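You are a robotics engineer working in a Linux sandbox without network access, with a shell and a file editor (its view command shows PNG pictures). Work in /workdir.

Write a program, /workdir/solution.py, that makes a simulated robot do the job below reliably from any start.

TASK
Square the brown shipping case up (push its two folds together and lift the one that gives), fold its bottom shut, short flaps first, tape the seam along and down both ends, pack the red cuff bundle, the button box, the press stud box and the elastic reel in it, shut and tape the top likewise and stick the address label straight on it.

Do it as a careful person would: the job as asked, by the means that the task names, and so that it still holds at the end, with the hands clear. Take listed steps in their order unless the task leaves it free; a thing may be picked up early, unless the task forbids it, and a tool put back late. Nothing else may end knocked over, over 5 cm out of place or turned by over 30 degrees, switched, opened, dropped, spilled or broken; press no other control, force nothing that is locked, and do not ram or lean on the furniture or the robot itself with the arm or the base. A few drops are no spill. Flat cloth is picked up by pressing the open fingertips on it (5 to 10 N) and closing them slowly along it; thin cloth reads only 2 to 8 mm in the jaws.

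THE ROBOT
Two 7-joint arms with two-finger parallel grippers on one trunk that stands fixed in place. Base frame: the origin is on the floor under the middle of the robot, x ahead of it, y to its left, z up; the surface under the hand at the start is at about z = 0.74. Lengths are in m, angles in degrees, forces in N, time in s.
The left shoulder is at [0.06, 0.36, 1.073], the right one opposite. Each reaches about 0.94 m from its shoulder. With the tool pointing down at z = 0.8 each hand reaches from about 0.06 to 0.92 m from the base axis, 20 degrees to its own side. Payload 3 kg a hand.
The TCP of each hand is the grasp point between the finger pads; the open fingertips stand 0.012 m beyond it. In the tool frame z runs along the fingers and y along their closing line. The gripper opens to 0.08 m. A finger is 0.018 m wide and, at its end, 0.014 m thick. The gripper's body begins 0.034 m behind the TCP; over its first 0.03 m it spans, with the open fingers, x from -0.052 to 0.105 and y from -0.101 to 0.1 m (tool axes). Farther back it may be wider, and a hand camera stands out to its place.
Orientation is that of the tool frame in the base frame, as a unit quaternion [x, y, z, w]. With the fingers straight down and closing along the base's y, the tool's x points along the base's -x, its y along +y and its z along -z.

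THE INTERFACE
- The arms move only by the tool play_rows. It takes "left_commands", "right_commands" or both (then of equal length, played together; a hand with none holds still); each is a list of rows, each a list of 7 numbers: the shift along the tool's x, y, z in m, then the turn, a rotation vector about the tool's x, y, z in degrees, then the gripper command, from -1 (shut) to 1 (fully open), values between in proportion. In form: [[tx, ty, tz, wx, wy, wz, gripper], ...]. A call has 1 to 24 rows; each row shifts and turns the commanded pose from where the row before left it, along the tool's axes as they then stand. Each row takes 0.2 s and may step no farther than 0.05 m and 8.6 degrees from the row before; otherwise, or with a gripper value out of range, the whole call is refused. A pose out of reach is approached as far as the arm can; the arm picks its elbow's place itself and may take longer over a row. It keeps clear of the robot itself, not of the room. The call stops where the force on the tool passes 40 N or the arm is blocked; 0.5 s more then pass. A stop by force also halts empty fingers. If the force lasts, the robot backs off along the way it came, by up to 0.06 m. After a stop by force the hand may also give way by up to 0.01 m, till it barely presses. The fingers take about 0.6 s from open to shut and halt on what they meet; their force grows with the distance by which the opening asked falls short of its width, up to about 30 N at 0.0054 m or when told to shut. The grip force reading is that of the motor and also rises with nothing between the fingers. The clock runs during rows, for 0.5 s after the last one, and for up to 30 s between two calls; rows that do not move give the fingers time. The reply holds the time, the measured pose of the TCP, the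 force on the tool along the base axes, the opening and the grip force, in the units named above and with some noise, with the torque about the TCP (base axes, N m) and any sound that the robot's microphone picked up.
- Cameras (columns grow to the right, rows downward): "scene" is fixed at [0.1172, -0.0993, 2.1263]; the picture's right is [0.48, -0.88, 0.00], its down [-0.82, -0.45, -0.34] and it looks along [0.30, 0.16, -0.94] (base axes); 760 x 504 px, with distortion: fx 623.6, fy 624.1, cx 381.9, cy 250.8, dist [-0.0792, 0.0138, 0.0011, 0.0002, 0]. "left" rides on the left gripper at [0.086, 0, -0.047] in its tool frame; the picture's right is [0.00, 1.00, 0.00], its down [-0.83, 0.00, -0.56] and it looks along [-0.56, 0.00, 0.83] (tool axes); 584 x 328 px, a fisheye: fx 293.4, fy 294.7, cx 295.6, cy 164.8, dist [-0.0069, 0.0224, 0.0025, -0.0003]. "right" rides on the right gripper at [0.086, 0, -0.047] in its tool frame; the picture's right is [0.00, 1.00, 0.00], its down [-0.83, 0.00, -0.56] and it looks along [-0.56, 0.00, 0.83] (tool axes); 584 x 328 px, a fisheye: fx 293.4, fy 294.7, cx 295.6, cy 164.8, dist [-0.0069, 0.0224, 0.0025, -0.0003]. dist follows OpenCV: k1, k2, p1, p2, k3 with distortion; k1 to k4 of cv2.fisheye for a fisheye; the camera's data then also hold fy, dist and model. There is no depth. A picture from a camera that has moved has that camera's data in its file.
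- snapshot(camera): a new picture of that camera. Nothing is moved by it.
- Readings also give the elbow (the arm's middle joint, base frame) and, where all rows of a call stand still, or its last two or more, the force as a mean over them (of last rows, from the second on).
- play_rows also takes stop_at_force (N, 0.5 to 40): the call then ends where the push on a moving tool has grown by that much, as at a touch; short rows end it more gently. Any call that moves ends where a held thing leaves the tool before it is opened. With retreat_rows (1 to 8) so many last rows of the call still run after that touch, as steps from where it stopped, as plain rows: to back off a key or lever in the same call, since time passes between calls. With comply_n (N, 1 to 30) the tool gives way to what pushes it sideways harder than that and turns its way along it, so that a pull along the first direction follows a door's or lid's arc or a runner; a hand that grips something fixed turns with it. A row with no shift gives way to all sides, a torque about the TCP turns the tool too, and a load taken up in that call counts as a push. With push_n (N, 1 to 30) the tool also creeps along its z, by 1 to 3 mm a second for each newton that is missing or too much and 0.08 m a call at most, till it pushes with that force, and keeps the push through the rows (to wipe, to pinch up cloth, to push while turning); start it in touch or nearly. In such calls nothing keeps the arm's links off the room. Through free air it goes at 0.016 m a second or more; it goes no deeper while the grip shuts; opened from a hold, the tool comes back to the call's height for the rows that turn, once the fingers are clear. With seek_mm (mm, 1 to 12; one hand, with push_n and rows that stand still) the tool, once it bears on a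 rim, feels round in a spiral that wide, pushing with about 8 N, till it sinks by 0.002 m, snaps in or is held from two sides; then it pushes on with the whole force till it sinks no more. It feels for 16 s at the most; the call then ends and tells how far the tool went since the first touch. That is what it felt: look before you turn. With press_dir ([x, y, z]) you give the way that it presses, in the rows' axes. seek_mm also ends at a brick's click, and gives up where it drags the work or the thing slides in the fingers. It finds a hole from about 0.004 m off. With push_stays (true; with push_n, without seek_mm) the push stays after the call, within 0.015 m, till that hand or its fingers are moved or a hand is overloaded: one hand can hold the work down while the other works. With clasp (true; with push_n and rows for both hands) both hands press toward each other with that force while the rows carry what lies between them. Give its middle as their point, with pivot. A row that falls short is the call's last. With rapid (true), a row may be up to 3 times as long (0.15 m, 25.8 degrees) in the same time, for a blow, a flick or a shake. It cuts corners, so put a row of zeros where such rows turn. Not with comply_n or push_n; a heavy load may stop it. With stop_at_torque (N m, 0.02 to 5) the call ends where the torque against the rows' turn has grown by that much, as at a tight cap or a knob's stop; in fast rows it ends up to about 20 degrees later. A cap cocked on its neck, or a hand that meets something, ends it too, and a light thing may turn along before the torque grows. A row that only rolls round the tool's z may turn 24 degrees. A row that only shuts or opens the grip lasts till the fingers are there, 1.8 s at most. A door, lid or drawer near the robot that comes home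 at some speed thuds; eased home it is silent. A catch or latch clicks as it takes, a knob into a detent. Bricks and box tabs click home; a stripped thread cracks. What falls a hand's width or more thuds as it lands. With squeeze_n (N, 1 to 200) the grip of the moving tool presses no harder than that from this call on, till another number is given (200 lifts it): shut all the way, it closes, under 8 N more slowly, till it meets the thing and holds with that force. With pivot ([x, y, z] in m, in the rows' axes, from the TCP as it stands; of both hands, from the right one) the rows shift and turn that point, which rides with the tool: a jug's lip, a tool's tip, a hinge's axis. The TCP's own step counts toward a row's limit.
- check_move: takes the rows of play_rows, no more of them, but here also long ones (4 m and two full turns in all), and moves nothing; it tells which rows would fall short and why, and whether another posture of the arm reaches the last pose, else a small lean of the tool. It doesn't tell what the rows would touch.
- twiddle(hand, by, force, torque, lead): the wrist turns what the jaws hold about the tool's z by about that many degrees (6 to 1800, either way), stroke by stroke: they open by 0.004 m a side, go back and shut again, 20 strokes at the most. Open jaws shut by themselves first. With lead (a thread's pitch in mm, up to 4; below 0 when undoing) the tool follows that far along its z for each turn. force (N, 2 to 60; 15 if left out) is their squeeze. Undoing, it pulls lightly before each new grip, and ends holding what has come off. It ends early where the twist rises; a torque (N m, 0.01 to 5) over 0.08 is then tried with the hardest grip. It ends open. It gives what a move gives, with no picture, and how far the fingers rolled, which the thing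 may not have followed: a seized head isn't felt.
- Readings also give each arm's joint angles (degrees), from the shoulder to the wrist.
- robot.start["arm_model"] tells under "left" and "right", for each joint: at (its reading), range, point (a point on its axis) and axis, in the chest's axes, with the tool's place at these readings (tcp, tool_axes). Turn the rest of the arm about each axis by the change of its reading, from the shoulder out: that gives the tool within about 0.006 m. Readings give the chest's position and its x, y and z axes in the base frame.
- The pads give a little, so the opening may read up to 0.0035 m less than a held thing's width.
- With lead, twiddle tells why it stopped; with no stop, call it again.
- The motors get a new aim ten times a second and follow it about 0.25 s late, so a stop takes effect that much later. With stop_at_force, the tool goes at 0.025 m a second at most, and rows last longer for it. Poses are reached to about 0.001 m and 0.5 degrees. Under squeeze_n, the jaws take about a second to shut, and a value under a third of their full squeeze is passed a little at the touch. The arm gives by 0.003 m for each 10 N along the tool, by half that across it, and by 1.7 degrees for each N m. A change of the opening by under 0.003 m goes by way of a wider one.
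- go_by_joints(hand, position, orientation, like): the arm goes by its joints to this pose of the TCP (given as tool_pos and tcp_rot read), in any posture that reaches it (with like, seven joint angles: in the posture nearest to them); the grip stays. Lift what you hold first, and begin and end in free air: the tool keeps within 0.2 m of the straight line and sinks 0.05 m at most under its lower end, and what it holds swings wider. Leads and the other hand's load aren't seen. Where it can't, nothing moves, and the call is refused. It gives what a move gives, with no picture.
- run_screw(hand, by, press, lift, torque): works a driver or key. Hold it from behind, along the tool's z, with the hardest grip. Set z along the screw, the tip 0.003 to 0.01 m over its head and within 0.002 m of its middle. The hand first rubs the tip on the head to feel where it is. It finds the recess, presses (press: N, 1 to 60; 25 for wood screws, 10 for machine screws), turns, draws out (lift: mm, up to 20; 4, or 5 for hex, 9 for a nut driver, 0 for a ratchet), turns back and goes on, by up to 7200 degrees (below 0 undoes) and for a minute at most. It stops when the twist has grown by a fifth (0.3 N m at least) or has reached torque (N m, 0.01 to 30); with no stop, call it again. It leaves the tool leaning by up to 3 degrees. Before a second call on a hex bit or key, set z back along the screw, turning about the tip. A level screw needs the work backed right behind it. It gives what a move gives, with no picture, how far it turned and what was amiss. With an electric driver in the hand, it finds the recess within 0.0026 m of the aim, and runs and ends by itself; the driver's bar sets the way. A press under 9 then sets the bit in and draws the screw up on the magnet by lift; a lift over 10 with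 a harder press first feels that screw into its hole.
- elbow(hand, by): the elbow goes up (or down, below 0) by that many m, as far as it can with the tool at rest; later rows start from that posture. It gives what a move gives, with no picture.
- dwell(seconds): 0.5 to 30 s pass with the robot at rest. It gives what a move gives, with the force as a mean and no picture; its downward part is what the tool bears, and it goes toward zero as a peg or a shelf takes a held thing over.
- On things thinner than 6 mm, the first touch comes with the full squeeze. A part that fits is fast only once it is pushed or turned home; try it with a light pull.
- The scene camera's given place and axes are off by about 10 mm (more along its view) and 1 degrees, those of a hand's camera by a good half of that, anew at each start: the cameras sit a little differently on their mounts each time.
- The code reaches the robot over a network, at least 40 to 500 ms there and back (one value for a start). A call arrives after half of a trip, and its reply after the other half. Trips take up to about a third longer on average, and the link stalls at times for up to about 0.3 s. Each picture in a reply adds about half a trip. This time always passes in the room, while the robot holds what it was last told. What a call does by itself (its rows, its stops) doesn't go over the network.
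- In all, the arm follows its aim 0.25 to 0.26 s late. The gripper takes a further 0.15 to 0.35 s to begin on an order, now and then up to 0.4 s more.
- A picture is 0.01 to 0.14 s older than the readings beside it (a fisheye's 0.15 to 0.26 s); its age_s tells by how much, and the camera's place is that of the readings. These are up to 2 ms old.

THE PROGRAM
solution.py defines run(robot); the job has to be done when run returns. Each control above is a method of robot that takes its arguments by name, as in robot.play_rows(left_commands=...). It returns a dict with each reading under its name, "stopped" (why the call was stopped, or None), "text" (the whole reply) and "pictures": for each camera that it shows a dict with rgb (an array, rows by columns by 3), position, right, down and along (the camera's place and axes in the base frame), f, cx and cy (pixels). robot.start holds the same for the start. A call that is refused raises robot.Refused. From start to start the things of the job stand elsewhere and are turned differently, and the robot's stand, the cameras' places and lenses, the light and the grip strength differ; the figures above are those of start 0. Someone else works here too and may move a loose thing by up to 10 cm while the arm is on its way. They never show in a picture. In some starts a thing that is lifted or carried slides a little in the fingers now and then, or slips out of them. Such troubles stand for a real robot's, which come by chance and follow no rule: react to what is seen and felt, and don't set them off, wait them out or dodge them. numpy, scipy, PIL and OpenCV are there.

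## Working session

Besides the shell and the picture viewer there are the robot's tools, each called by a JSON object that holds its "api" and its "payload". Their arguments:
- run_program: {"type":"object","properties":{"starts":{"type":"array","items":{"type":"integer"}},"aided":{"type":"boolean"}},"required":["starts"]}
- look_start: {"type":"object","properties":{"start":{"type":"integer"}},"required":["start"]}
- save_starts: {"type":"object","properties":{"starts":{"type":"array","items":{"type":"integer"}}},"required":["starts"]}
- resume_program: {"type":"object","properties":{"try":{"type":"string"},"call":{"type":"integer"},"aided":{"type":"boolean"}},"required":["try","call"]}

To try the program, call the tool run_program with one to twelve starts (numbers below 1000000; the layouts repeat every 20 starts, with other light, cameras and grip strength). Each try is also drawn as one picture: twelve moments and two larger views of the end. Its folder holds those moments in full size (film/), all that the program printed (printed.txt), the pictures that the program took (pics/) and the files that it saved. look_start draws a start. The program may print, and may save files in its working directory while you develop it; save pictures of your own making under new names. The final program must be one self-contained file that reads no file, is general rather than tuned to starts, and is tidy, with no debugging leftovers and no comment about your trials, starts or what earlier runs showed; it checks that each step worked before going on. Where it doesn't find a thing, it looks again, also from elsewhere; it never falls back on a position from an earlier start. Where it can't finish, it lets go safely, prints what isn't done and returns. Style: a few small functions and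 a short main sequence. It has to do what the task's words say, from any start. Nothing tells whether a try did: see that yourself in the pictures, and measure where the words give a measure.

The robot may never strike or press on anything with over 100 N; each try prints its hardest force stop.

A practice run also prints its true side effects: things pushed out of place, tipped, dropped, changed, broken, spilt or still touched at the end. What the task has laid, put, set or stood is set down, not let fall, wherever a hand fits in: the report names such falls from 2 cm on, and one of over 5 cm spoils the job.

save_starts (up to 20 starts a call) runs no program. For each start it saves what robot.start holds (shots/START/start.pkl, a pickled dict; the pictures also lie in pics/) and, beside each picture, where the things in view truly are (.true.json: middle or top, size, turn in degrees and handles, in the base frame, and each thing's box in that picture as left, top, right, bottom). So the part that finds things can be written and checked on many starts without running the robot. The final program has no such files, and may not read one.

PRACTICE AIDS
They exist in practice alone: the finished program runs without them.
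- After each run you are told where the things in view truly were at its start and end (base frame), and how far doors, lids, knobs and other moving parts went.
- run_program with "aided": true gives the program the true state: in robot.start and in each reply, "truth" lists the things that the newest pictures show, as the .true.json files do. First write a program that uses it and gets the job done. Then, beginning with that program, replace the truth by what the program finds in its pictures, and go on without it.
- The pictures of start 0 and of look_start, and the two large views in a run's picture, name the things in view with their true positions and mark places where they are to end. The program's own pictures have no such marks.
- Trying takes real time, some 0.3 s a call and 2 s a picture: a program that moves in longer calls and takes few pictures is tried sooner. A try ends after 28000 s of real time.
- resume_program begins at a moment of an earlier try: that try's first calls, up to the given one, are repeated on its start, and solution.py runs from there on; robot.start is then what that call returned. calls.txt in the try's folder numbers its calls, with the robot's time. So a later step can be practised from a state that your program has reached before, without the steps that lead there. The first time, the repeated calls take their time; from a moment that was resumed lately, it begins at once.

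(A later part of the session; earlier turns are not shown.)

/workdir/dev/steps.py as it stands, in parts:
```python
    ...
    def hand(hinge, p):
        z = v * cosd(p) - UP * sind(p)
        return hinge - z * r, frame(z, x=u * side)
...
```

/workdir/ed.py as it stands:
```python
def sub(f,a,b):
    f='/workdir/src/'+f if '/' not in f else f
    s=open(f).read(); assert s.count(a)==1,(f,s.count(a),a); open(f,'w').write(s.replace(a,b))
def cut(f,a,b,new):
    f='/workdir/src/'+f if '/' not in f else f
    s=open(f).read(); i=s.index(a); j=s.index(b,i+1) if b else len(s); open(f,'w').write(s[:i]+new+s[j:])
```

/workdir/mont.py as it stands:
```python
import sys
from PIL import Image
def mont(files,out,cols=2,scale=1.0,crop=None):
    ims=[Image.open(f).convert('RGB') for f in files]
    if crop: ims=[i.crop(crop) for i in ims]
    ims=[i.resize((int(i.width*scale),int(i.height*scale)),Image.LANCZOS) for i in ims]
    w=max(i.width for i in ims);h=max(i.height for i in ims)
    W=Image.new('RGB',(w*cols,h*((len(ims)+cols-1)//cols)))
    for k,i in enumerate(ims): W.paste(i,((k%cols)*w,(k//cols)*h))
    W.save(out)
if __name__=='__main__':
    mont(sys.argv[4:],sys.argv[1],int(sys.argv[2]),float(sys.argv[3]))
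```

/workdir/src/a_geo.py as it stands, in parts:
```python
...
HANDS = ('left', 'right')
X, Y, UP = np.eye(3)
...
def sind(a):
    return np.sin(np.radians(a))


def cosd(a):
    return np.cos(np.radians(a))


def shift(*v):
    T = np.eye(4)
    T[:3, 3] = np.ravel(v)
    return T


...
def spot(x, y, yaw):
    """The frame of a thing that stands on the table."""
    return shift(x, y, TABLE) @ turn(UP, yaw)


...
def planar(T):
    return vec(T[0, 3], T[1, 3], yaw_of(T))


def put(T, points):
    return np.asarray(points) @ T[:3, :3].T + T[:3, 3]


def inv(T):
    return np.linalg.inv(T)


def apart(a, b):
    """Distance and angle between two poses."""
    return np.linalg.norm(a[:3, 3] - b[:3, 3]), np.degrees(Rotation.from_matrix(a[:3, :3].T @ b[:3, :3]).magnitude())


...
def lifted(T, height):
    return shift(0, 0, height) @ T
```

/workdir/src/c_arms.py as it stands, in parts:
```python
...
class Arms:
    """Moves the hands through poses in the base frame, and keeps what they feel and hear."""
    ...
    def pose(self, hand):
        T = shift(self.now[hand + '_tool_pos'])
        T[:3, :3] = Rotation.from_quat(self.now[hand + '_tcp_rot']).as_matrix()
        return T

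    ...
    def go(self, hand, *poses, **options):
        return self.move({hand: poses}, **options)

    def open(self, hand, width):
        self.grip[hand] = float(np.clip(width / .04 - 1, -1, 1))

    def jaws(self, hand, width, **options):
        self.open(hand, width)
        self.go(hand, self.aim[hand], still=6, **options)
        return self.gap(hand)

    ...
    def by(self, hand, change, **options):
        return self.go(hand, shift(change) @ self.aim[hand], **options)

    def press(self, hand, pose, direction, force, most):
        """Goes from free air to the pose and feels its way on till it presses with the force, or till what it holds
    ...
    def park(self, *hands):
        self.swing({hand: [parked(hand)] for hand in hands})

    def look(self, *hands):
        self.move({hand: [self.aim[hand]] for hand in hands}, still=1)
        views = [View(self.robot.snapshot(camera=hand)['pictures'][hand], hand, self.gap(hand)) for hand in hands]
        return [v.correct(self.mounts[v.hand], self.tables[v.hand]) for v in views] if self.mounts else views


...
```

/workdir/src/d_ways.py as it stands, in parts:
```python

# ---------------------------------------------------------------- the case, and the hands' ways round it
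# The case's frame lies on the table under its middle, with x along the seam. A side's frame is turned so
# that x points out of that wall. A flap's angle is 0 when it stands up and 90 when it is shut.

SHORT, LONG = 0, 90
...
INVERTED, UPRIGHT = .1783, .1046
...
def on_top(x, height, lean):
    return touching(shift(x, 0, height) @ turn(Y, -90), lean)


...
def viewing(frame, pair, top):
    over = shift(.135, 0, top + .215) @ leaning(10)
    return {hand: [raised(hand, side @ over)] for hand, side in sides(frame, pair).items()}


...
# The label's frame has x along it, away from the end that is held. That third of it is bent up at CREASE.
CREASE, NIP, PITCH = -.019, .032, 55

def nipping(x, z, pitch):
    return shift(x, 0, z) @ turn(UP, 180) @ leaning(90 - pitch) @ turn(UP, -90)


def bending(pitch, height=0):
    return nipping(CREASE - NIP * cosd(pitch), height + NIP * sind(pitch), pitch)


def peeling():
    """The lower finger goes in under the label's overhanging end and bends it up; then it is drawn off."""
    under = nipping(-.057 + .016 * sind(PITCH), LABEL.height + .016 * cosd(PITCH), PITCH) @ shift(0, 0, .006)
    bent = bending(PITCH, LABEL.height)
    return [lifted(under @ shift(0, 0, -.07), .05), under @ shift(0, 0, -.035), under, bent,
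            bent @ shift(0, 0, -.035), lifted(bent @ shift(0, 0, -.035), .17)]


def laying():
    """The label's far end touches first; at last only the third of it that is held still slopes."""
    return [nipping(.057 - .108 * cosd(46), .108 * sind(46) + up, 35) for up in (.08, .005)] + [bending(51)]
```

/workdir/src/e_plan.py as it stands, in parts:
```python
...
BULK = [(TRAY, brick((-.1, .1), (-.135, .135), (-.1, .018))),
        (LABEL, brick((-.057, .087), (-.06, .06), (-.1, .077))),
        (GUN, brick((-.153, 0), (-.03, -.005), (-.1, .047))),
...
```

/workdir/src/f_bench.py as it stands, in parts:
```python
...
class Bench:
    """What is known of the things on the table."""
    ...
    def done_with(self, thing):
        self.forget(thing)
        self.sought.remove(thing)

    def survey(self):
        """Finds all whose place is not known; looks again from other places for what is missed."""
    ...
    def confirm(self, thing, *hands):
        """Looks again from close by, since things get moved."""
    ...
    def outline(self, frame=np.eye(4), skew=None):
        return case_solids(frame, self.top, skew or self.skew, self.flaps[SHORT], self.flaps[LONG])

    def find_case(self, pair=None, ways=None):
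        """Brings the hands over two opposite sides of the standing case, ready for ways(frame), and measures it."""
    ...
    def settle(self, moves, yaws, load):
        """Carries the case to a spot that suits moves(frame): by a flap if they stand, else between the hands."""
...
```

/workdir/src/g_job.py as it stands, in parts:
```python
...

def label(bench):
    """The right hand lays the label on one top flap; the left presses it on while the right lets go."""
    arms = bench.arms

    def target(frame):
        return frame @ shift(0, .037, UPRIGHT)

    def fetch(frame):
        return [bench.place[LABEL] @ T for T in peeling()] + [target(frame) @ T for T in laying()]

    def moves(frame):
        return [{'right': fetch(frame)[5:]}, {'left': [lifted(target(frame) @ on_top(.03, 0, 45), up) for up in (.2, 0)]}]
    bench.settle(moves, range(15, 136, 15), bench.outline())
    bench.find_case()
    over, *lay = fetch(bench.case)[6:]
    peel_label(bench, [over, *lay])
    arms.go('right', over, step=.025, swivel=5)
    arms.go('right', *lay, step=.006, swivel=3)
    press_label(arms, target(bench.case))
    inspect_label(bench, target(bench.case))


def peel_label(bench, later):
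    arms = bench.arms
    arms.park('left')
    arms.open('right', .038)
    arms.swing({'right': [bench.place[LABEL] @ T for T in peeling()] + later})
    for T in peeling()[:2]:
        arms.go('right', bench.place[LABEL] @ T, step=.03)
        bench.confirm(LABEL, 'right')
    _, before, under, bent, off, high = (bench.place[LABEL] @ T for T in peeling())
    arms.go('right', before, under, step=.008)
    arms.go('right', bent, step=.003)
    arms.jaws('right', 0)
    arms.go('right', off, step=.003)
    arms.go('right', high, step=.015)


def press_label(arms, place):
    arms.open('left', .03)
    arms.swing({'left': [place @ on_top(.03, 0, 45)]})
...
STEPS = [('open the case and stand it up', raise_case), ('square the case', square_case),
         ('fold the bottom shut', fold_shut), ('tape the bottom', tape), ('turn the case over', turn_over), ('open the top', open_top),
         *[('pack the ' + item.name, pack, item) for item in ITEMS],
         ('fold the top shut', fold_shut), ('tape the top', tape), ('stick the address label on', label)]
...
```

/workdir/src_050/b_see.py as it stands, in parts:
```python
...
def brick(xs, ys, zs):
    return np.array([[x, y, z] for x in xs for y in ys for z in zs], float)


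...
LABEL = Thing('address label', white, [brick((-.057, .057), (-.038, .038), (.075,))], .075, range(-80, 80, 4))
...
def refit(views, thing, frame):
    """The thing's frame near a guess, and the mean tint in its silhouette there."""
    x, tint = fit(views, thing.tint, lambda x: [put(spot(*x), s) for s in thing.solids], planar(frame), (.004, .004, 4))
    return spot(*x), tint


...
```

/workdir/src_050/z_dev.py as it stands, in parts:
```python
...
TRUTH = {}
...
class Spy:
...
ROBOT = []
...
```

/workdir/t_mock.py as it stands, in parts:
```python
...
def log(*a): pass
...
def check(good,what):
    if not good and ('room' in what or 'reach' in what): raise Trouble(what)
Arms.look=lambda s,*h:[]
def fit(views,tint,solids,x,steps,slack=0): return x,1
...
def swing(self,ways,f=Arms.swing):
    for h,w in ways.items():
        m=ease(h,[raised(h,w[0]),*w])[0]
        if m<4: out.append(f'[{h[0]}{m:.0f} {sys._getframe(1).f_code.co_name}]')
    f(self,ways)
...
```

{"api": "run_program", "payload": {"starts": [62,72,64,70], "aided": true}}

```text
start 62: the program ran to its end; ended at 78 s after 41 calls; force stops 0; side effects: parcel label is still touched; picture: runs/051_start62/film.png
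truly, at the start (base frame, m): brown shipping case middle [0.454, 0.087, 0.742], turned -54.0 degrees; red cuff bundle middle [0.48, 0.381, 0.762], turned 73.0 degrees; brown shipping case inside top [0.418, 0.061, 0.818], turned -54.0 degrees; button box middle [0.602, 0.34, 0.762], turned 157.0 degrees; press stud box middle [0.629, 0.421, 0.764], turned 165.0 degrees; elastic reel middle [0.501, 0.465, 0.766], turned 71.0 degrees; address label middle [0.713, -0.165, 0.815], turned -55.0 degrees; brown shipping case back wall middle [0.542, -0.034, 0.751], turned to 178.0 degrees (shut 90.0, open 0.0); brown shipping case back bottom flap middle [0.47, -0.086, 0.751], turned to 0.0 degrees (shut 90.0, open 0.0); brown shipping case left wall middle [0.433, 0.116, 0.748], turned to 2.0 degrees (shut 90.0, open 0.0); brown shipping case front bottom flap middle [0.382, 0.035, 0.742], turned to 0.0 degrees (shut 90.0, open 0.0); brown shipping case back top flap middle [0.614, 0.018, 0.751], turned to 0.0 degrees (shut 90.0, open 0.0); brown shipping case left bottom flap middle [0.365, 0.066, 0.748], turned to 0.0 degrees (shut 90.0, open 0.0); brown shipping case front top flap middle [0.526, 0.139, 0.742], turned to 0.0 degrees (shut 90.0, open 0.0); brown shipping case left top flap middle [0.502, 0.165, 0.748], turned to 0.0 degrees (shut 90.0, open 0.0); grey trims tray middle [0.549, 0.402, 0.748], turned 71.0 degrees
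truly, at the end (base frame, m): brown shipping case inside top [0.418, 0.061, 0.818], turned -54.0 degrees; button box middle [0.602, 0.34, 0.762], turned 157.0 degrees; press stud box middle [0.629, 0.421, 0.764], turned 165.0 degrees; elastic reel middle [0.501, 0.465, 0.766], turned 71.0 degrees; address label middle [0.695, -0.176, 1.003], turned -55.0 degrees; label feeder middle [0.734, -0.15, 0.777], turned -55.0 degrees; red tape gun middle [0.528, -0.354, 0.769], turned 5.0 degrees; shipping case leaflet middle [0.854, 0.179, 0.873], turned -81.0 degrees; brown shipping case right wall middle [0.563, -0.063, 0.744], turned to 2.0 degrees (shut 90.0, open 0.0); brown shipping case right top flap middle [0.631, -0.013, 0.744], turned to -0.0 degrees (shut 90.0, open 0.0); brown shipping case right bottom flap middle [0.494, -0.113, 0.744], turned to -0.0 degrees (shut 90.0, open 0.0); brown shipping case back wall middle [0.542, -0.034, 0.751], turned to 178.0 degrees (shut 90.0, open 0.0); brown shipping case back top flap middle [0.614, 0.018, 0.751], turned to 0.0 degrees (shut 90.0, open 0.0); brown shipping case back bottom flap middle [0.47, -0.086, 0.751], turned to 0.0 degrees (shut 90.0, open 0.0); brown shipping case front top flap middle [0.526, 0.139, 0.742], turned to 0.0 degrees (shut 90.0, open 0.0); brown shipping case left top flap middle [0.502, 0.165, 0.748], turned to 0.0 degrees (shut 90.0, open 0.0)
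truly, parts that move: brown shipping case back wall turns from 90 (shut) to 0 (open) degrees: 178 at the start, 178 to 178 on the way, 178 at the end; brown shipping case back bottom flap turns from 90 (shut) to 0 (open) degrees: 0 at the start, 0 to 0 on the way, 0 at the end; brown shipping case left wall turns from 90 (shut) to 0 (open) degrees: 2 at the start, 2 to 2 on the way, 2 at the end; brown shipping case front bottom flap turns from 90 (shut) to 0 (open) degrees: 0 at the start, 0 to 0 on the way, 0 at the end; brown shipping case back top flap turns from 90 (shut) to 0 (open) degrees: 0 at the start, 0 to 0 on the way, 0 at the end; brown shipping case left bottom flap turns from 90 (shut) to 0 (open) degrees: 0 at the start, 0 to 0 on the way, 0 at the end; brown shipping case front top flap turns from 90 (shut) to 0 (open) degrees: 0 at the start, 0 to 0 on the way, 0 at the end; brown shipping case left top flap turns from 90 (shut) to 0 (open) degrees: 0 at the start, 0 to 0 on the way, 0 at the end

start 72: the program ran to its end; ended at 64 s after 41 calls; force stops 0; side effects: parcel label is still touched; picture: runs/051_start72/film.png
truly, at the start (base frame, m): brown shipping case middle [0.557, 0.01, 0.742], turned -53.0 degrees; red cuff bundle middle [0.651, 0.502, 0.762], turned -79.0 degrees; brown shipping case inside top [0.522, -0.017, 0.818], turned -53.0 degrees; button box middle [0.524, 0.482, 0.762], turned 5.0 degrees; press stud box middle [0.538, 0.398, 0.764], turned 13.0 degrees; elastic reel middle [0.671, 0.418, 0.766], turned -81.0 degrees; address label middle [0.826, -0.198, 0.815], turned -55.0 degrees; brown shipping case back top flap middle [0.719, -0.056, 0.751], turned to 0.0 degrees (shut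 90.0, open 0.0); brown shipping case back wall middle [0.648, -0.11, 0.751], turned to 178.0 degrees (shut 90.0, open 0.0); brown shipping case front top flap middle [0.628, 0.064, 0.742], turned to 0.0 degrees (shut 90.0, open 0.0); brown shipping case left top flap middle [0.604, 0.089, 0.748], turned to 0.0 degrees (shut 90.0, open 0.0); brown shipping case left wall middle [0.536, 0.038, 0.748], turned to 2.0 degrees (shut 90.0, open 0.0); grey trims tray middle [0.6, 0.451, 0.748], turned -81.0 degrees; brown shipping case back bottom flap middle [0.577, -0.163, 0.751], turned to 0.0 degrees (shut 90.0, open 0.0); brown shipping case front bottom flap middle [0.487, -0.044, 0.742], turned to 0.0 degrees (shut 90.0, open 0.0); brown shipping case left bottom flap middle [0.469, -0.014, 0.748], turned to 0.0 degrees (shut 90.0, open 0.0)
truly, at the end (base frame, m): brown shipping case middle [0.557, 0.01, 0.742], turned -53.0 degrees; red cuff bundle middle [0.651, 0.502, 0.762], turned -79.0 degrees; brown shipping case inside top [0.522, -0.017, 0.818], turned -53.0 degrees; button box middle [0.524, 0.482, 0.762], turned 5.0 degrees; press stud box middle [0.538, 0.398, 0.764], turned 13.0 degrees; elastic reel middle [0.671, 0.418, 0.766], turned -81.0 degrees; address label middle [0.81, -0.209, 1.002], turned -55.0 degrees; label feeder middle [0.848, -0.183, 0.777], turned -55.0 degrees; shipping case leaflet middle [0.899, 0.178, 0.873], turned -101.0 degrees; red tape gun middle [0.641, -0.371, 0.769], turned -8.0 degrees; brown shipping case right wall middle [0.669, -0.138, 0.744], turned to 2.0 degrees (shut 90.0, open 0.0); brown shipping case right top flap middle [0.737, -0.086, 0.744], turned to -0.0 degrees (shut 90.0, open 0.0); brown shipping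 case back wall middle [0.648, -0.11, 0.751], turned to 178.0 degrees (shut 90.0, open 0.0); brown shipping case back top flap middle [0.719, -0.056, 0.751], turned to 0.0 degrees (shut 90.0, open 0.0); brown shipping case right bottom flap middle [0.602, -0.189, 0.744], turned to -0.0 degrees (shut 90.0, open 0.0); brown shipping case back bottom flap middle [0.577, -0.163, 0.751], turned to 0.0 degrees (shut 90.0, open 0.0)
truly, parts that move: brown shipping case back top flap turns from 90 (shut) to 0 (open) degrees: 0 at the start, 0 to 0 on the way, 0 at the end; brown shipping case back wall turns from 90 (shut) to 0 (open) degrees: 178 at the start, 178 to 178 on the way, 178 at the end; brown shipping case front top flap turns from 90 (shut) to 0 (open) degrees: 0 at the start, 0 to 0 on the way, 0 at the end; brown shipping case left top flap turns from 90 (shut) to 0 (open) degrees: 0 at the start, 0 to 0 on the way, 0 at the end; brown shipping case left wall turns from 90 (shut) to 0 (open) degrees: 2 at the start, 2 to 2 on the way, 2 at the end; brown shipping case back bottom flap turns from 90 (shut) to 0 (open) degrees: 0 at the start, 0 to 0 on the way, 0 at the end; brown shipping case front bottom flap turns from 90 (shut) to 0 (open) degrees: 0 at the start, 0 to 0 on the way, 0 at the end; brown shipping case left bottom flap turns from 90 (shut) to 0 (open) degrees: 0 at the start, 0 to 0 on the way, 0 at the end

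start 64: the program ran to its end; ended at 63 s after 41 calls; force stops 0; side effects: parcel label is still touched; picture: runs/051_start64/film.png
truly, at the start (base frame, m): brown shipping case middle [0.559, -0.027, 0.742], turned -106.0 degrees; red cuff bundle middle [0.593, 0.218, 0.762], turned 156.0 degrees; brown shipping case inside top [0.516, -0.014, 0.818], turned -106.0 degrees; button box middle [0.65, 0.333, 0.762], turned -120.0 degrees; press stud box middle [0.574, 0.37, 0.764], turned -112.0 degrees; elastic reel middle [0.513, 0.25, 0.766], turned 154.0 degrees; address label middle [0.716, -0.269, 0.815], turned -69.0 degrees; brown shipping case back top flap middle [0.602, -0.196, 0.751], turned to 0.0 degrees (shut 90.0, open 0.0); brown shipping case back wall middle [0.517, -0.171, 0.751], turned to 178.0 degrees (shut 90.0, open 0.0); brown shipping case right top flap middle [0.588, -0.228, 0.744], turned to -0.0 degrees (shut 90.0, open 0.0); brown shipping case right wall middle [0.507, -0.205, 0.744], turned to 2.0 degrees (shut 90.0, open 0.0); grey trims tray middle [0.581, 0.289, 0.748], turned 154.0 degrees; label feeder middle [0.74, -0.26, 0.777], turned -69.0 degrees; brown shipping case back bottom flap middle [0.431, -0.146, 0.751], turned to 0.0 degrees (shut 90.0, open 0.0); brown shipping case right bottom flap middle [0.425, -0.181, 0.744], turned to -0.0 degrees (shut 90.0, open 0.0); brown shipping case front top flap middle [0.644, -0.052, 0.742], turned to 0.0 degrees (shut 90.0, open 0.0)
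truly, at the end (base frame, m): brown shipping case middle [0.559, -0.027, 0.742], turned -106.0 degrees; red cuff bundle middle [0.593, 0.218, 0.762], turned 156.0 degrees; brown shipping case inside top [0.516, -0.014, 0.818], turned -106.0 degrees; button box middle [0.65, 0.333, 0.762], turned -120.0 degrees; press stud box middle [0.574, 0.37, 0.764], turned -112.0 degrees; elastic reel middle [0.513, 0.25, 0.766], turned 154.0 degrees; address label middle [0.698, -0.276, 1.001], turned -69.0 degrees; label feeder middle [0.74, -0.26, 0.777], turned -69.0 degrees; brown shipping case back top flap middle [0.602, -0.196, 0.751], turned to 0.0 degrees (shut 90.0, open 0.0); brown shipping case right top flap middle [0.588, -0.228, 0.744], turned to -0.0 degrees (shut 90.0, open 0.0); shipping case leaflet middle [0.871, 0.061, 0.873], turned -84.0 degrees; red tape gun middle [0.512, -0.457, 0.769], turned -1.0 degrees; brown shipping case right wall middle [0.507, -0.205, 0.744], turned to 2.0 degrees (shut 90.0, open 0.0); brown shipping case back wall middle [0.517, -0.171, 0.751], turned to 178.0 degrees (shut 90.0, open 0.0); brown shipping case left top flap middle [0.65, -0.017, 0.748], turned to 0.0 degrees (shut 90.0, open 0.0); brown shipping case front top flap middle [0.644, -0.052, 0.742], turned to 0.0 degrees (shut 90.0, open 0.0)
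truly, parts that move: brown shipping case back top flap turns from 90 (shut) to 0 (open) degrees: 0 at the start, 0 to 0 on the way, 0 at the end; brown shipping case back wall turns from 90 (shut) to 0 (open) degrees: 178 at the start, 178 to 178 on the way, 178 at the end; brown shipping case right top flap turns from 90 (shut) to 0 (open) degrees: -0 at the start, -0 to -0 on the way, -0 at the end; brown shipping case right wall turns from 90 (shut) to 0 (open) degrees: 2 at the start, 2 to 2 on the way, 2 at the end; brown shipping case back bottom flap turns from 90 (shut) to 0 (open) degrees: 0 at the start, 0 to 0 on the way, 0 at the end; brown shipping case right bottom flap turns from 90 (shut) to 0 (open) degrees: -0 at the start, -0 to -0 on the way, -0 at the end; brown shipping case front top flap turns from 90 (shut) to 0 (open) degrees: 0 at the start, 0 to 0 on the way, 0 at the end; brown shipping case left top flap turns from 90 (shut) to 0 (open) degrees: 0 at the start, 0 to 0 on the way, 0 at the end

start 70: the program ran to its end; ended at 58 s after 37 calls; force stops 1, the hardest at 40 N; side effects: parcel label is still touched; picture: runs/051_start70/film.png
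truly, at the start (base frame, m): brown shipping case middle [0.432, -0.054, 0.742], turned -67.0 degrees; red cuff bundle middle [0.519, 0.288, 0.762], turned -114.0 degrees; brown shipping case inside top [0.391, -0.071, 0.818], turned -67.0 degrees; button box middle [0.404, 0.344, 0.762], turned -30.0 degrees; press stud box middle [0.367, 0.267, 0.764], turned -22.0 degrees; elastic reel middle [0.488, 0.208, 0.766], turned -116.0 degrees; address label middle [0.701, -0.321, 0.815], turned -95.0 degrees; brown shipping case back top flap middle [0.572, -0.157, 0.751], turned to 0.0 degrees (shut 90.0, open 0.0); grey trims tray middle [0.449, 0.276, 0.748], turned -116.0 degrees; brown shipping case back wall middle [0.49, -0.192, 0.751], turned to 178.0 degrees (shut 90.0, open 0.0); label feeder middle [0.727, -0.324, 0.777], turned -95.0 degrees; brown shipping case front top flap middle [0.513, -0.019, 0.742], turned to 0.0 degrees (shut 90.0, open 0.0); shipping case leaflet middle [0.819, 0.039, 0.873], turned -100.0 degrees; brown shipping case left top flap middle [0.496, 0.012, 0.748], turned to 0.0 degrees (shut 90.0, open 0.0); brown shipping case back bottom flap middle [0.409, -0.227, 0.751], turned to 0.0 degrees (shut 90.0, open 0.0); brown shipping case left wall middle [0.418, -0.021, 0.748], turned to 2.0 degrees (shut 90.0, open 0.0)
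truly, at the end (base frame, m): brown shipping case middle [0.432, -0.054, 0.742], turned -67.0 degrees; red cuff bundle middle [0.519, 0.288, 0.762], turned -114.0 degrees; brown shipping case inside top [0.391, -0.071, 0.818], turned -67.0 degrees; address label middle [0.717, -0.323, 0.829], turned -95.0 degrees; label feeder middle [0.727, -0.324, 0.777], turned -95.0 degrees; shipping case leaflet middle [0.819, 0.039, 0.873], turned -100.0 degrees; brown shipping case right top flap middle [0.582, -0.191, 0.744], turned to -0.0 degrees (shut 90.0, open 0.0); brown shipping case back top flap middle [0.572, -0.157, 0.751], turned to 0.0 degrees (shut 90.0, open 0.0); brown shipping case right wall middle [0.504, -0.224, 0.744], turned to 2.0 degrees (shut 90.0, open 0.0); brown shipping case back wall middle [0.49, -0.192, 0.751], turned to 178.0 degrees (shut 90.0, open 0.0); brown shipping case front top flap middle [0.513, -0.019, 0.742], turned to 0.0 degrees (shut 90.0, open 0.0); brown shipping case left top flap middle [0.496, 0.012, 0.748], turned to 0.0 degrees (shut 90.0, open 0.0); red tape gun middle [0.482, -0.508, 0.769], turned 3.0 degrees; brown shipping case back bottom flap middle [0.409, -0.227, 0.751], turned to 0.0 degrees (shut 90.0, open 0.0); brown shipping case left wall middle [0.418, -0.021, 0.748], turned to 2.0 degrees (shut 90.0, open 0.0); brown shipping case front bottom flap middle [0.35, -0.089, 0.742], turned to 0.0 degrees (shut 90.0, open 0.0)
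truly, parts that move: brown shipping case back top flap turns from 90 (shut) to 0 (open) degrees: 0 at the start, 0 to 0 on the way, 0 at the end; brown shipping case back wall turns from 90 (shut) to 0 (open) degrees: 178 at the start, 178 to 178 on the way, 178 at the end; brown shipping case front top flap turns from 90 (shut) to 0 (open) degrees: 0 at the start, 0 to 0 on the way, 0 at the end; brown shipping case left top flap turns from 90 (shut) to 0 (open) degrees: 0 at the start, 0 to 0 on the way, 0 at the end; brown shipping case back bottom flap turns from 90 (shut) to 0 (open) degrees: 0 at the start, 0 to 0 on the way, 0 at the end; brown shipping case left wall turns from 90 (shut) to 0 (open) degrees: 2 at the start, 2 to 2 on the way, 2 at the end; brown shipping case front bottom flap turns from 90 (shut) to 0 (open) degrees: 0 at the start, 0 to 0 on the way, 0 at the end; brown shipping case right top flap turns from 90 (shut) to 0 (open) degrees: -0 at the start, -0 to -0 on the way, -0 at the end
```

```bash
cd /workdir && for s in 62 72 64 70; do echo == $s; grep -A30 -m1 "peel_label.*g0.03" runs/051_start$s/trace.txt | grep -vE "snap|refit" | sed -e 's/case \[[^;]*;//' -e 's/ [a-z]*w=[0-9.]*//' -e 's/\[\[.*\]\]//' | cut -c1-200 | tail -16; done; ls runs/051_start62/pics | tail -5
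```

```text
== 62
      peek  
26 56s go2:1755<peel_label:1560 r [ 0.681 -0.186  0.841] F[ 0.8  0.3 -0.8] T0.06 g0.0378 m24
      peek  label [0.714, -0.164, 0.823] -55.0 0; 
28 60s go2:1755<jaws:489 r [ 0.681 -0.186  0.842] F[0.9 0.3 1.8] T0.08 g0.0003 m24
      peek  label [0.718, -0.16, 0.831] -55.0 0; 
30 64s go2:1755<peel_label:1562 r [ 0.664 -0.195  0.87 ] F[ 0.  -0.1 -0.2] T0.04 g0.0003 m26
      peek  label [0.699, -0.172, 0.845] -55.0 32; 
32 68s go2:1755<peel_label:1563 r [ 0.665 -0.195  1.039] F[ 0.5  0.8 -0.4] T0.04 g0.0003 m46
      peek  label [0.685, -0.182, 0.995] -55.0 63; 
hand [-0.0558  0.0017  0.299 ] {'name': 'address label', 'centre': [0.685, -0.182, 0.995], 'size': [0.076, 0.114, 0.0], 'yaw': -55.0, 'tilt': 62, 'foot_top_z': [0.945, 1.044]} in tool [0.0006 0.0057 0
34 70s peel_test:1764 r [ 0.665 -0.195  1.039] F[0.6 0.  0.2] T0.04 g0.0003 m46
36 72s go2:1755<peel_test:1765 r [ 0.665 -0.197  1.04 ] F[0.9 0.1 1.4] T0.05 g0.0003 m16
37 74s by_joints:525<swing:539 l [0.677 0.096 1.109] F[-0.1 -0.2  0.1] T0.03 g0.08 m53
38 76s go2:1755<peel_test:1768 l [0.676 0.096 1.099] F[ 0.7  0.9 -0.3] T0.04 g0.08 m55
39 77s peel_test:1769 l [0.676 0.097 1.099] F[-0.3 -0.1  0.2] T0.02 g0.08 m55 r [ 0.665 -0.196  1.039] F[-0.2 -0.3 -0.2] T0.04 g0.0003 m16
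hand [-0.0567  0.0008  0.2991] {'name': 'address label', 'centre': [0.694, -0.177, 1.003], 'size': [0.076, 0.114, 0.0], 'yaw': -55.0, 'tilt': 47, 'foot_top_z': [0.963, 1.043]} in tool [0.0005 0.0096 0
== 72
      peek    
26 46s go2:1755<peel_label:1560 r [ 0.794 -0.217  0.842] F[ 0.7 -0.4 -0.5] T0.04 g0.0375 m44
      peek    label [0.827, -0.197, 0.823] -55.0 0; 
28 49s go2:1755<jaws:489 r [ 0.794 -0.217  0.842] F[0.6 0.3 1.7] T0.08 g0.0004 m44
      peek    label [0.833, -0.193, 0.831] -55.0 0; 
30 52s go2:1755<peel_label:1562 r [ 0.779 -0.228  0.87 ] F[ 0.1 -0.4  0.2] T0.02 g0.0004 m44
      peek    label [0.815, -0.206, 0.845] -55.0 31; 
32 56s go2:1755<peel_label:1563 r [ 0.78  -0.229  1.037] F[ 0.5  0.3 -0.5] T0.01 g0.0004 m59
      peek    label [0.8, -0.217, 0.992] -55.0 64; 
hand [-0.0568  0.0009  0.2973] {'name': 'address label', 'centre': [0.801, -0.216, 0.992], 'size': [0.076, 0.114, 0.0], 'yaw': -55.0, 'tilt': 63, 'foot_top_z': [0.942, 1.042]} in tool [0.0016 0.0053 0
34 57s peel_test:1764 r [ 0.78  -0.229  1.037] F[-0.1 -0.3 -0.4] T0.04 g0.0004 m59
36 58s go2:1755<peel_test:1765 r [ 0.779 -0.228  1.04 ] F[ 0.1  0.7 -0.1] T0.03 g0.0004 m17
37 61s by_joints:525<swing:539 l [0.705 0.092 1.11 ] F[-0.3  0.   0.9] T0.02 g0.0799 m45
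38 62s go2:1755<peel_test:1768 l [0.791 0.065 1.101] F[-0.7 -0.1  1.9] T0.05 g0.0799 m-2
39 64s peel_test:1769 l [0.791 0.065 1.1  ] F[-0.3 -0.5  0.2] T0.03 g0.0799 m-2 r [ 0.779 -0.229  1.039] F[0.6 0.3 0.5] T0.03 g0.0004 m18
hand [-0.0572  0.0013  0.2988] {'name': 'address label', 'centre': [0.81, -0.209, 1.002], 'size': [0.076, 0.114, 0.0], 'yaw': -55.0, 'tilt': 47, 'foot_top_z': [0.963, 1.042]} in tool [0.0016 0.0091 0.
== 64
      peek  
26 46s go2:1755<peel_label:1560 r [ 0.68  -0.28   0.841] F[0.6 0.1 0.3] T0.02 g0.0376 m21
      peek  label [0.718, -0.269, 0.823] -69.0 0; 
28 48s go2:1755<jaws:489 r [ 0.681 -0.28   0.843] F[2.7 0.1 5.3] T0.14 g0.0003 m20
      peek  label [0.726, -0.265, 0.831] -69.0 0; 
30 52s go2:1755<peel_label:1562 r [ 0.662 -0.288  0.87 ] F[0.4 0.1 0. ] T0.04 g0.0003 m21
      peek  label [0.704, -0.274, 0.844] -69.0 29; 
32 55s go2:1755<peel_label:1563 r [ 0.661 -0.288  1.038] F[ 0.  -0.1  0.1] T0.05 g0.0003 m42
      peek  label [0.686, -0.28, 0.992] -69.0 63; 
hand [-0.0582  0.0024  0.2985] {'name': 'address label', 'centre': [0.686, -0.281, 0.992], 'size': [0.076, 0.114, 0.0], 'yaw': -69.0, 'tilt': 63, 'foot_top_z': [0.942, 1.041]} in tool [0.0027 0.0055 0
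34 56s peel_test:1764 r [ 0.661 -0.288  1.038] F[ 0.1 -0.4 -0.4] T0.07 g0.0003 m42
36 58s go2:1755<peel_test:1765 r [ 0.662 -0.288  1.039] F[0.3 0.  0.2] T0.02 g0.0002 m1
37 60s by_joints:525<swing:539 l [0.668 0.002 1.11 ] F[ 0.7 -0.1  0.3] T0.02 g0.08 m45
38 62s go2:1755<peel_test:1768 l [ 0.679 -0.003  1.1  ] F[ 0.5 -1.1 -0.2] T0.01 g0.08 m42
39 63s peel_test:1769 l [ 0.679 -0.003  1.1  ] F[ 0.   0.  -0.3] T0.04 g0.08 m42 r [ 0.661 -0.288  1.039] F[ 0.9 -0.6  0. ] T0.05 g0.0006 m2
hand [-0.0579  0.0022  0.2987] {'name': 'address label', 'centre': [0.698, -0.276, 1.001], 'size': [0.076, 0.114, 0.0], 'yaw': -69.0, 'tilt': 47, 'foot_top_z': [0.961, 1.041]} in tool [0.0023 0.0086 0
== 70
21 41s go2:1755<peel_label:1556 r [ 0.64  -0.315  0.848] F[1.1 1.1 0.5] T0.04 g0.0381 m36
22 42s confirm:941<peel_label:1557 r [ 0.64  -0.315  0.847] F[-0.6 -0.6 -0.5] T0.02 g0.0381 m36
24 44s go2:1755<peel_label:1559 r [ 0.664 -0.316  0.82 ] F[ 0.7 -0.5 -0.8] T0.04 g0.0381 m36
      peek  
26 47s go2:1755<peel_label:1560 r [ 0.667 -0.316  0.839] F[-0.5 -0.4  0.5] T0.03 g0.0381 m33
      peek  label [0.703, -0.321, 0.824] -95.0 0; 
28 48s go2:1755<jaws:489 r [ 0.668 -0.316  0.842] F[-0.1 -0.4  2.5] T0.11 g0.0003 m33 stopped in row 2 (right hand): the force on the tool passed its limit at 40 N (the readings are from after the sto
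      peek  label [0.714, -0.322, 0.831] -95.0 0; 
TROUBLE stopped in row 2 (right hand): the force on the tool passed its limit at 40 N (the readings are from after the stop); the commanded pose is now the measured one
hand [-0.0335  0.0021  0.1019] {'name': 'address label', 'centre': [0.714, -0.322, 0.831], 'size': [0.076, 0.114, 0.0], 'yaw': -95.0, 'tilt': 0, 'foot_top_z': [0.815, 0.846]} in tool [ 0.0023 -0.0314 
30 49s peel_test:1764 r [ 0.668 -0.316  0.842] F[1.  0.5 3.6] T0.11 g0.0004 m33
32 51s go2:1755<peel_test:1765 r [ 0.668 -0.316  0.841] F[-0.8  0.   0.4] T0.04 g0.0004 m7
33 54s by_joints:525<swing:539 l [ 0.652 -0.028  1.11 ] F[-0.8 -0.2 -0.2] T0.04 g0.0801 m45
34 56s go2:1755<peel_test:1768 l [ 0.688 -0.051  0.905] F[-0.1  1.1 -0.4] T0.01 g0.0801 m44
35 57s peel_test:1769 l [ 0.688 -0.051  0.904] F[ 0.3  0.7 -0.1] T0.03 g0.0801 m44 r [ 0.668 -0.316  0.84 ] F[ 0.8 -0.3 -0.7] T0.05 g0.0004 m8
hand [-0.0334  0.002   0.1002] {'name': 'address label', 'centre': [0.717, -0.323, 0.829], 'size': [0.076, 0.114, 0.0], 'yaw': -95.0, 'tilt': 9, 'foot_top_z': [0.815, 0.843]} in tool [ 0.0024 -0.0192 
041_right.png
047_left.json
047_left.png
048_right.json
048_right.png
```

```bash
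cd /workdir && ls runs/051_start62/pics | tail -22 | grep png; P=runs/051_start62/pics; Q=runs/051_start64/pics; python mont.py /tmp/m.png 3 0.8 $(ls $P/*right.png | tail -2) $(ls $P/*left.png | tail -1) $(ls $Q/*right.png | tail -2) $(ls $Q/*left.png | tail -1); grep refit runs/051_start*/log.txt
```

```text
018_right.png
025_right.png
029_right.png
031_scene.png
033_scene.png
035_scene.png
037_scene.png
039_scene.png
041_right.png
047_left.png
048_right.png
runs/051_start62/log.txt:  refit address label tint 0.97 [-0.001  -0.0001 -0.25  ]
runs/051_start62/log.txt:  refit address label tint 0.68 [ 0.0005  0.0012 -0.    ]
runs/051_start64/log.txt:  refit address label tint 0.99 [-0.0015  0.0009 -0.125 ]
runs/051_start64/log.txt:  refit address label tint 0.65 [0.0012 0.0014 0.25  ]
runs/051_start70/log.txt:  refit address label tint 0.93 [-0.0003  0.001   0.25  ]
runs/051_start70/log.txt:  refit address label tint 0.58 [0.0035 0.0012 0.5   ]
runs/051_start72/log.txt:  refit address label tint 0.98 [-0.0005  0.0011  0.25  ]
runs/051_start72/log.txt:  refit address label tint 0.79 [-0.0004  0.0003 -0.25  ]
```

View /tmp/m.png

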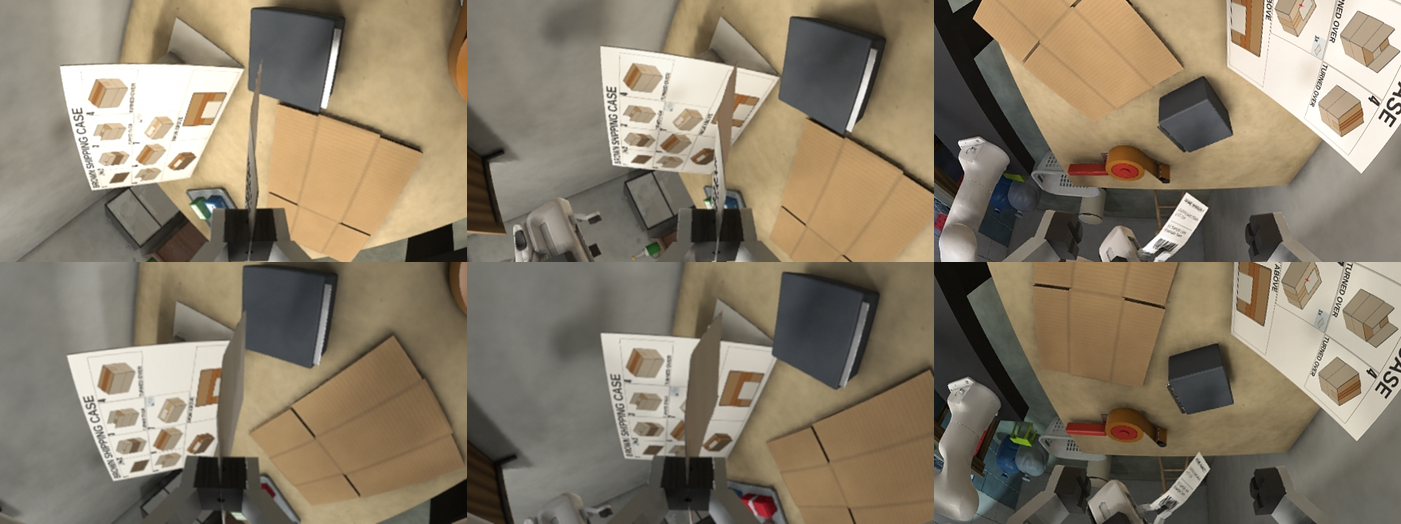

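```bash
cd /workdir && python - <<'E'
from ed import *
sub('d_ways.py',"CREASE, NIP, PITCH = -.019, .032, 55","CREASE, NIP, PITCH = -.019, .034, 55")
sub('d_ways.py',"@ shift(0, 0, .006)\n    bent","@ shift(0, 0, .004)\n    bent")
cut('d_ways.py',"def laying():",None,'''def laying():
    """The label's far end touches first; at last only the third of it that is held still slopes."""
    return [nipping(.057 - .11 * cosd(46), .11 * sind(46) + up, 35) for up in (.08, .004)] + [bending(50)]


def dabbing(up):
    """The left fingertips over each third of the label; over the first they lean away from the right hand."""
    return [on_top(x, up, lean) for x, lean in ((.04, 42), (.002, 15), (-.036, 15))]
''')
cut('g_job.py',"def label(bench):","\n\n# ------",'''def label(bench):
    """The right hand lays the label on one top flap; the left presses it on while the right lets go."""
    arms = bench.arms

    def target(frame):
        return frame @ shift(0, .037, UPRIGHT)

    def moves(frame):
        return [{'right': [bench.place[LABEL] @ peeling()[-1], *[target(frame) @ T for T in laying()]]},
                {'left': [target(frame) @ T for T in dabbing(0)]}]
    if LABEL in bench.sought:
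        bench.settle(moves, range(15, 136, 15), bench.outline())
        bench.find_case()
        over, *lay = (target(bench.case) @ T for T in laying())
        peel_label(bench, [over, *lay])
        arms.go('right', over, step=.025, swivel=5)
        arms.go('right', *lay, step=.006, swivel=3)
    press_label(arms, target(bench.case))
    inspect_label(bench, target(bench.case))


def peel_label(bench, later):
    arms = bench.arms
    arms.park('left')
    arms.open('right', .038)
    arms.swing({'right': [bench.place[LABEL] @ T for T in peeling()] + later})
    arms.go('right', bench.place[LABEL] @ peeling()[0], step=.03)
    feeder = bench.confirm(LABEL, 'right')
    _, before, under, bent, off, high = (feeder @ T for T in peeling())
    arms.go('right', before, step=.02)
    arms.go('right', under, step=.008)
    arms.go('right', bent, step=.003, still=2)
    with contextlib.suppress(Trouble):  # the jolt of jaws that shut on the stiff label does no harm
        arms.jaws('right', 0)
    arms.go('right', off, step=.003)
    arms.go('right', high, step=.015)
    check(refit(arms.look('right'), LABEL, feeder)[1] < LABEL.least, 'the address label stayed on its feeder')
    bench.done_with(LABEL)


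def press_label(arms, place):
    arms.open('left', .03)
    arms.swing({'left': [place @ T for T in dabbing(0)]})
    for over, touch in zip(dabbing(.045), dabbing(.001)):
        arms.go('left', place @ over, step=.03)
        check(arms.press('left', place @ touch, -UP, 9, .012)[1] > 4, 'the case is not under my hand')
        if arms.aim['right'][2, 3] < place[2, 3] + .05:
            arms.jaws('right', .008)
            arms.by('right', -.04 * place[:3, 0], step=.003)
            arms.by('right', -.12 * place[:3, 0] + .12 * UP)
        arms.go('left', place @ over, step=.012)


def inspect_label(bench, place):
    bench.arms.swing(viewing(shift(bench.case[:3, 3]), LONG, UPRIGHT))
    x, tint = fit(bench.arms.look(*HANDS), white, lambda x: [put(lifted(spot(*x), UPRIGHT - LABEL.height), LABEL.solids[0])],
                  planar(place), (.004, .004, 4))
    check(tint > .1 and apart(spot(*x), place)[1] < 8, 'the address label does not lie straight on the case')
''')
sub('e_plan.py',"(LABEL, brick((-.057, .087), (-.06, .06), (-.1, .077))),","(LABEL, brick((-.057, .087), (-.06, .06), (-.1, .077))),")
E
cat > dev/x_label.py <<'E'
def peel_test(bench):
    a = bench.arms
    L = bench.place[LABEL]
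    place = spot(.58, -.05, 75) @ shift(0, .037, UPRIGHT + .03)
    over, *lay = (place @ T for T in laying())
    peel_label(bench, [over, *lay])
    log('in tool', put(inv(a.pose('right')), TRUTH['address label']['centre']))
    a.go('right', over, step=.025, swivel=5)
    a.go('right', *lay, step=.006, swivel=3)
    a.open('left', .03)
    a.swing({'left': [place @ T for T in dabbing(0)]})
    a.go('left', place @ dabbing(.045)[0], step=.03)
    a.go('left', place @ dabbing(.0)[0], step=.01)
    a.look('left', 'right'); a.robot.snapshot(camera='scene')
    for k in range(6):
        try: a.by('left', -.005 * place[:3, 0], still=2)
        except Trouble as e: log(k, e); break
ALL = STEPS = [('peel', peel_test)]
def run(robot):
    robot = Spy(robot); ROBOT[:] = [robot]; b = Bench(Arms(robot)); b.survey(); peel_test(b)
E
./mk add=dev/x_label.py; sed -i 's/^Arms.look=lambda s,\*h:\[\]/Arms.look=lambda s,*h:[]/' t_mock.py; (./mock > /tmp/mock.txt 2>&1 &) ; sleep 1
```

```text
1775 lines
```

{"api": "run_program", "payload": {"starts": [70], "aided": true}}

```text
start 70: the program ran to its end; ended at 84 s after 43 calls; force stops 0; side effects: parcel label is still touched; picture: runs/052_start70/film.png
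truly, at the start (base frame, m): brown shipping case middle [0.432, -0.054, 0.742], turned -67.0 degrees; red cuff bundle middle [0.519, 0.288, 0.762], turned -114.0 degrees; brown shipping case inside top [0.391, -0.071, 0.818], turned -67.0 degrees; button box middle [0.404, 0.344, 0.762], turned -30.0 degrees; press stud box middle [0.367, 0.267, 0.764], turned -22.0 degrees; elastic reel middle [0.488, 0.208, 0.766], turned -116.0 degrees; address label middle [0.701, -0.321, 0.815], turned -95.0 degrees; brown shipping case back top flap middle [0.572, -0.157, 0.751], turned to 0.0 degrees (shut 90.0, open 0.0); grey trims tray middle [0.449, 0.276, 0.748], turned -116.0 degrees; brown shipping case back wall middle [0.49, -0.192, 0.751], turned to 178.0 degrees (shut 90.0, open 0.0); label feeder middle [0.727, -0.324, 0.777], turned -95.0 degrees; brown shipping case front top flap middle [0.513, -0.019, 0.742], turned to 0.0 degrees (shut 90.0, open 0.0); shipping case leaflet middle [0.819, 0.039, 0.873], turned -100.0 degrees; brown shipping case left top flap middle [0.496, 0.012, 0.748], turned to 0.0 degrees (shut 90.0, open 0.0); brown shipping case back bottom flap middle [0.409, -0.227, 0.751], turned to 0.0 degrees (shut 90.0, open 0.0); brown shipping case left wall middle [0.418, -0.021, 0.748], turned to 2.0 degrees (shut 90.0, open 0.0)
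truly, at the end (base frame, m): brown shipping case middle [0.432, -0.054, 0.742], turned -67.0 degrees; red cuff bundle middle [0.519, 0.288, 0.762], turned -114.0 degrees; brown shipping case inside top [0.391, -0.071, 0.818], turned -67.0 degrees; button box middle [0.404, 0.344, 0.762], turned -30.0 degrees; press stud box middle [0.367, 0.267, 0.764], turned -22.0 degrees; elastic reel middle [0.488, 0.208, 0.766], turned -116.0 degrees; address label middle [0.542, -0.054, 0.856], turned -15.0 degrees; brown shipping case front top flap middle [0.513, -0.019, 0.742], turned to 0.0 degrees (shut 90.0, open 0.0); brown shipping case left top flap middle [0.496, 0.012, 0.748], turned to 0.0 degrees (shut 90.0, open 0.0); brown shipping case back top flap middle [0.572, -0.157, 0.751], turned to 0.0 degrees (shut 90.0, open 0.0); brown shipping case back wall middle [0.49, -0.192, 0.751], turned to 178.0 degrees (shut 90.0, open 0.0); brown shipping case left wall middle [0.418, -0.021, 0.748], turned to 2.0 degrees (shut 90.0, open 0.0); brown shipping case right top flap middle [0.582, -0.191, 0.744], turned to -0.0 degrees (shut 90.0, open 0.0); brown shipping case front bottom flap middle [0.35, -0.089, 0.742], turned to 0.0 degrees (shut 90.0, open 0.0); brown shipping case back bottom flap middle [0.409, -0.227, 0.751], turned to 0.0 degrees (shut 90.0, open 0.0); brown shipping case left bottom flap middle [0.34, -0.055, 0.748], turned to 0.0 degrees (shut 90.0, open 0.0)
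truly, parts that move: brown shipping case back top flap turns from 90 (shut) to 0 (open) degrees: 0 at the start, 0 to 0 on the way, 0 at the end; brown shipping case back wall turns from 90 (shut) to 0 (open) degrees: 178 at the start, 178 to 178 on the way, 178 at the end; brown shipping case front top flap turns from 90 (shut) to 0 (open) degrees: 0 at the start, 0 to 0 on the way, 0 at the end; brown shipping case left top flap turns from 90 (shut) to 0 (open) degrees: 0 at the start, 0 to 0 on the way, 0 at the end; brown shipping case back bottom flap turns from 90 (shut) to 0 (open) degrees: 0 at the start, 0 to 0 on the way, 0 at the end; brown shipping case left wall turns from 90 (shut) to 0 (open) degrees: 2 at the start, 2 to 2 on the way, 2 at the end; brown shipping case front bottom flap turns from 90 (shut) to 0 (open) degrees: 0 at the start, 0 to 0 on the way, 0 at the end; brown shipping case right top flap turns from 90 (shut) to 0 (open) degrees: -0 at the start, -0 to -0 on the way, -0 at the end
```

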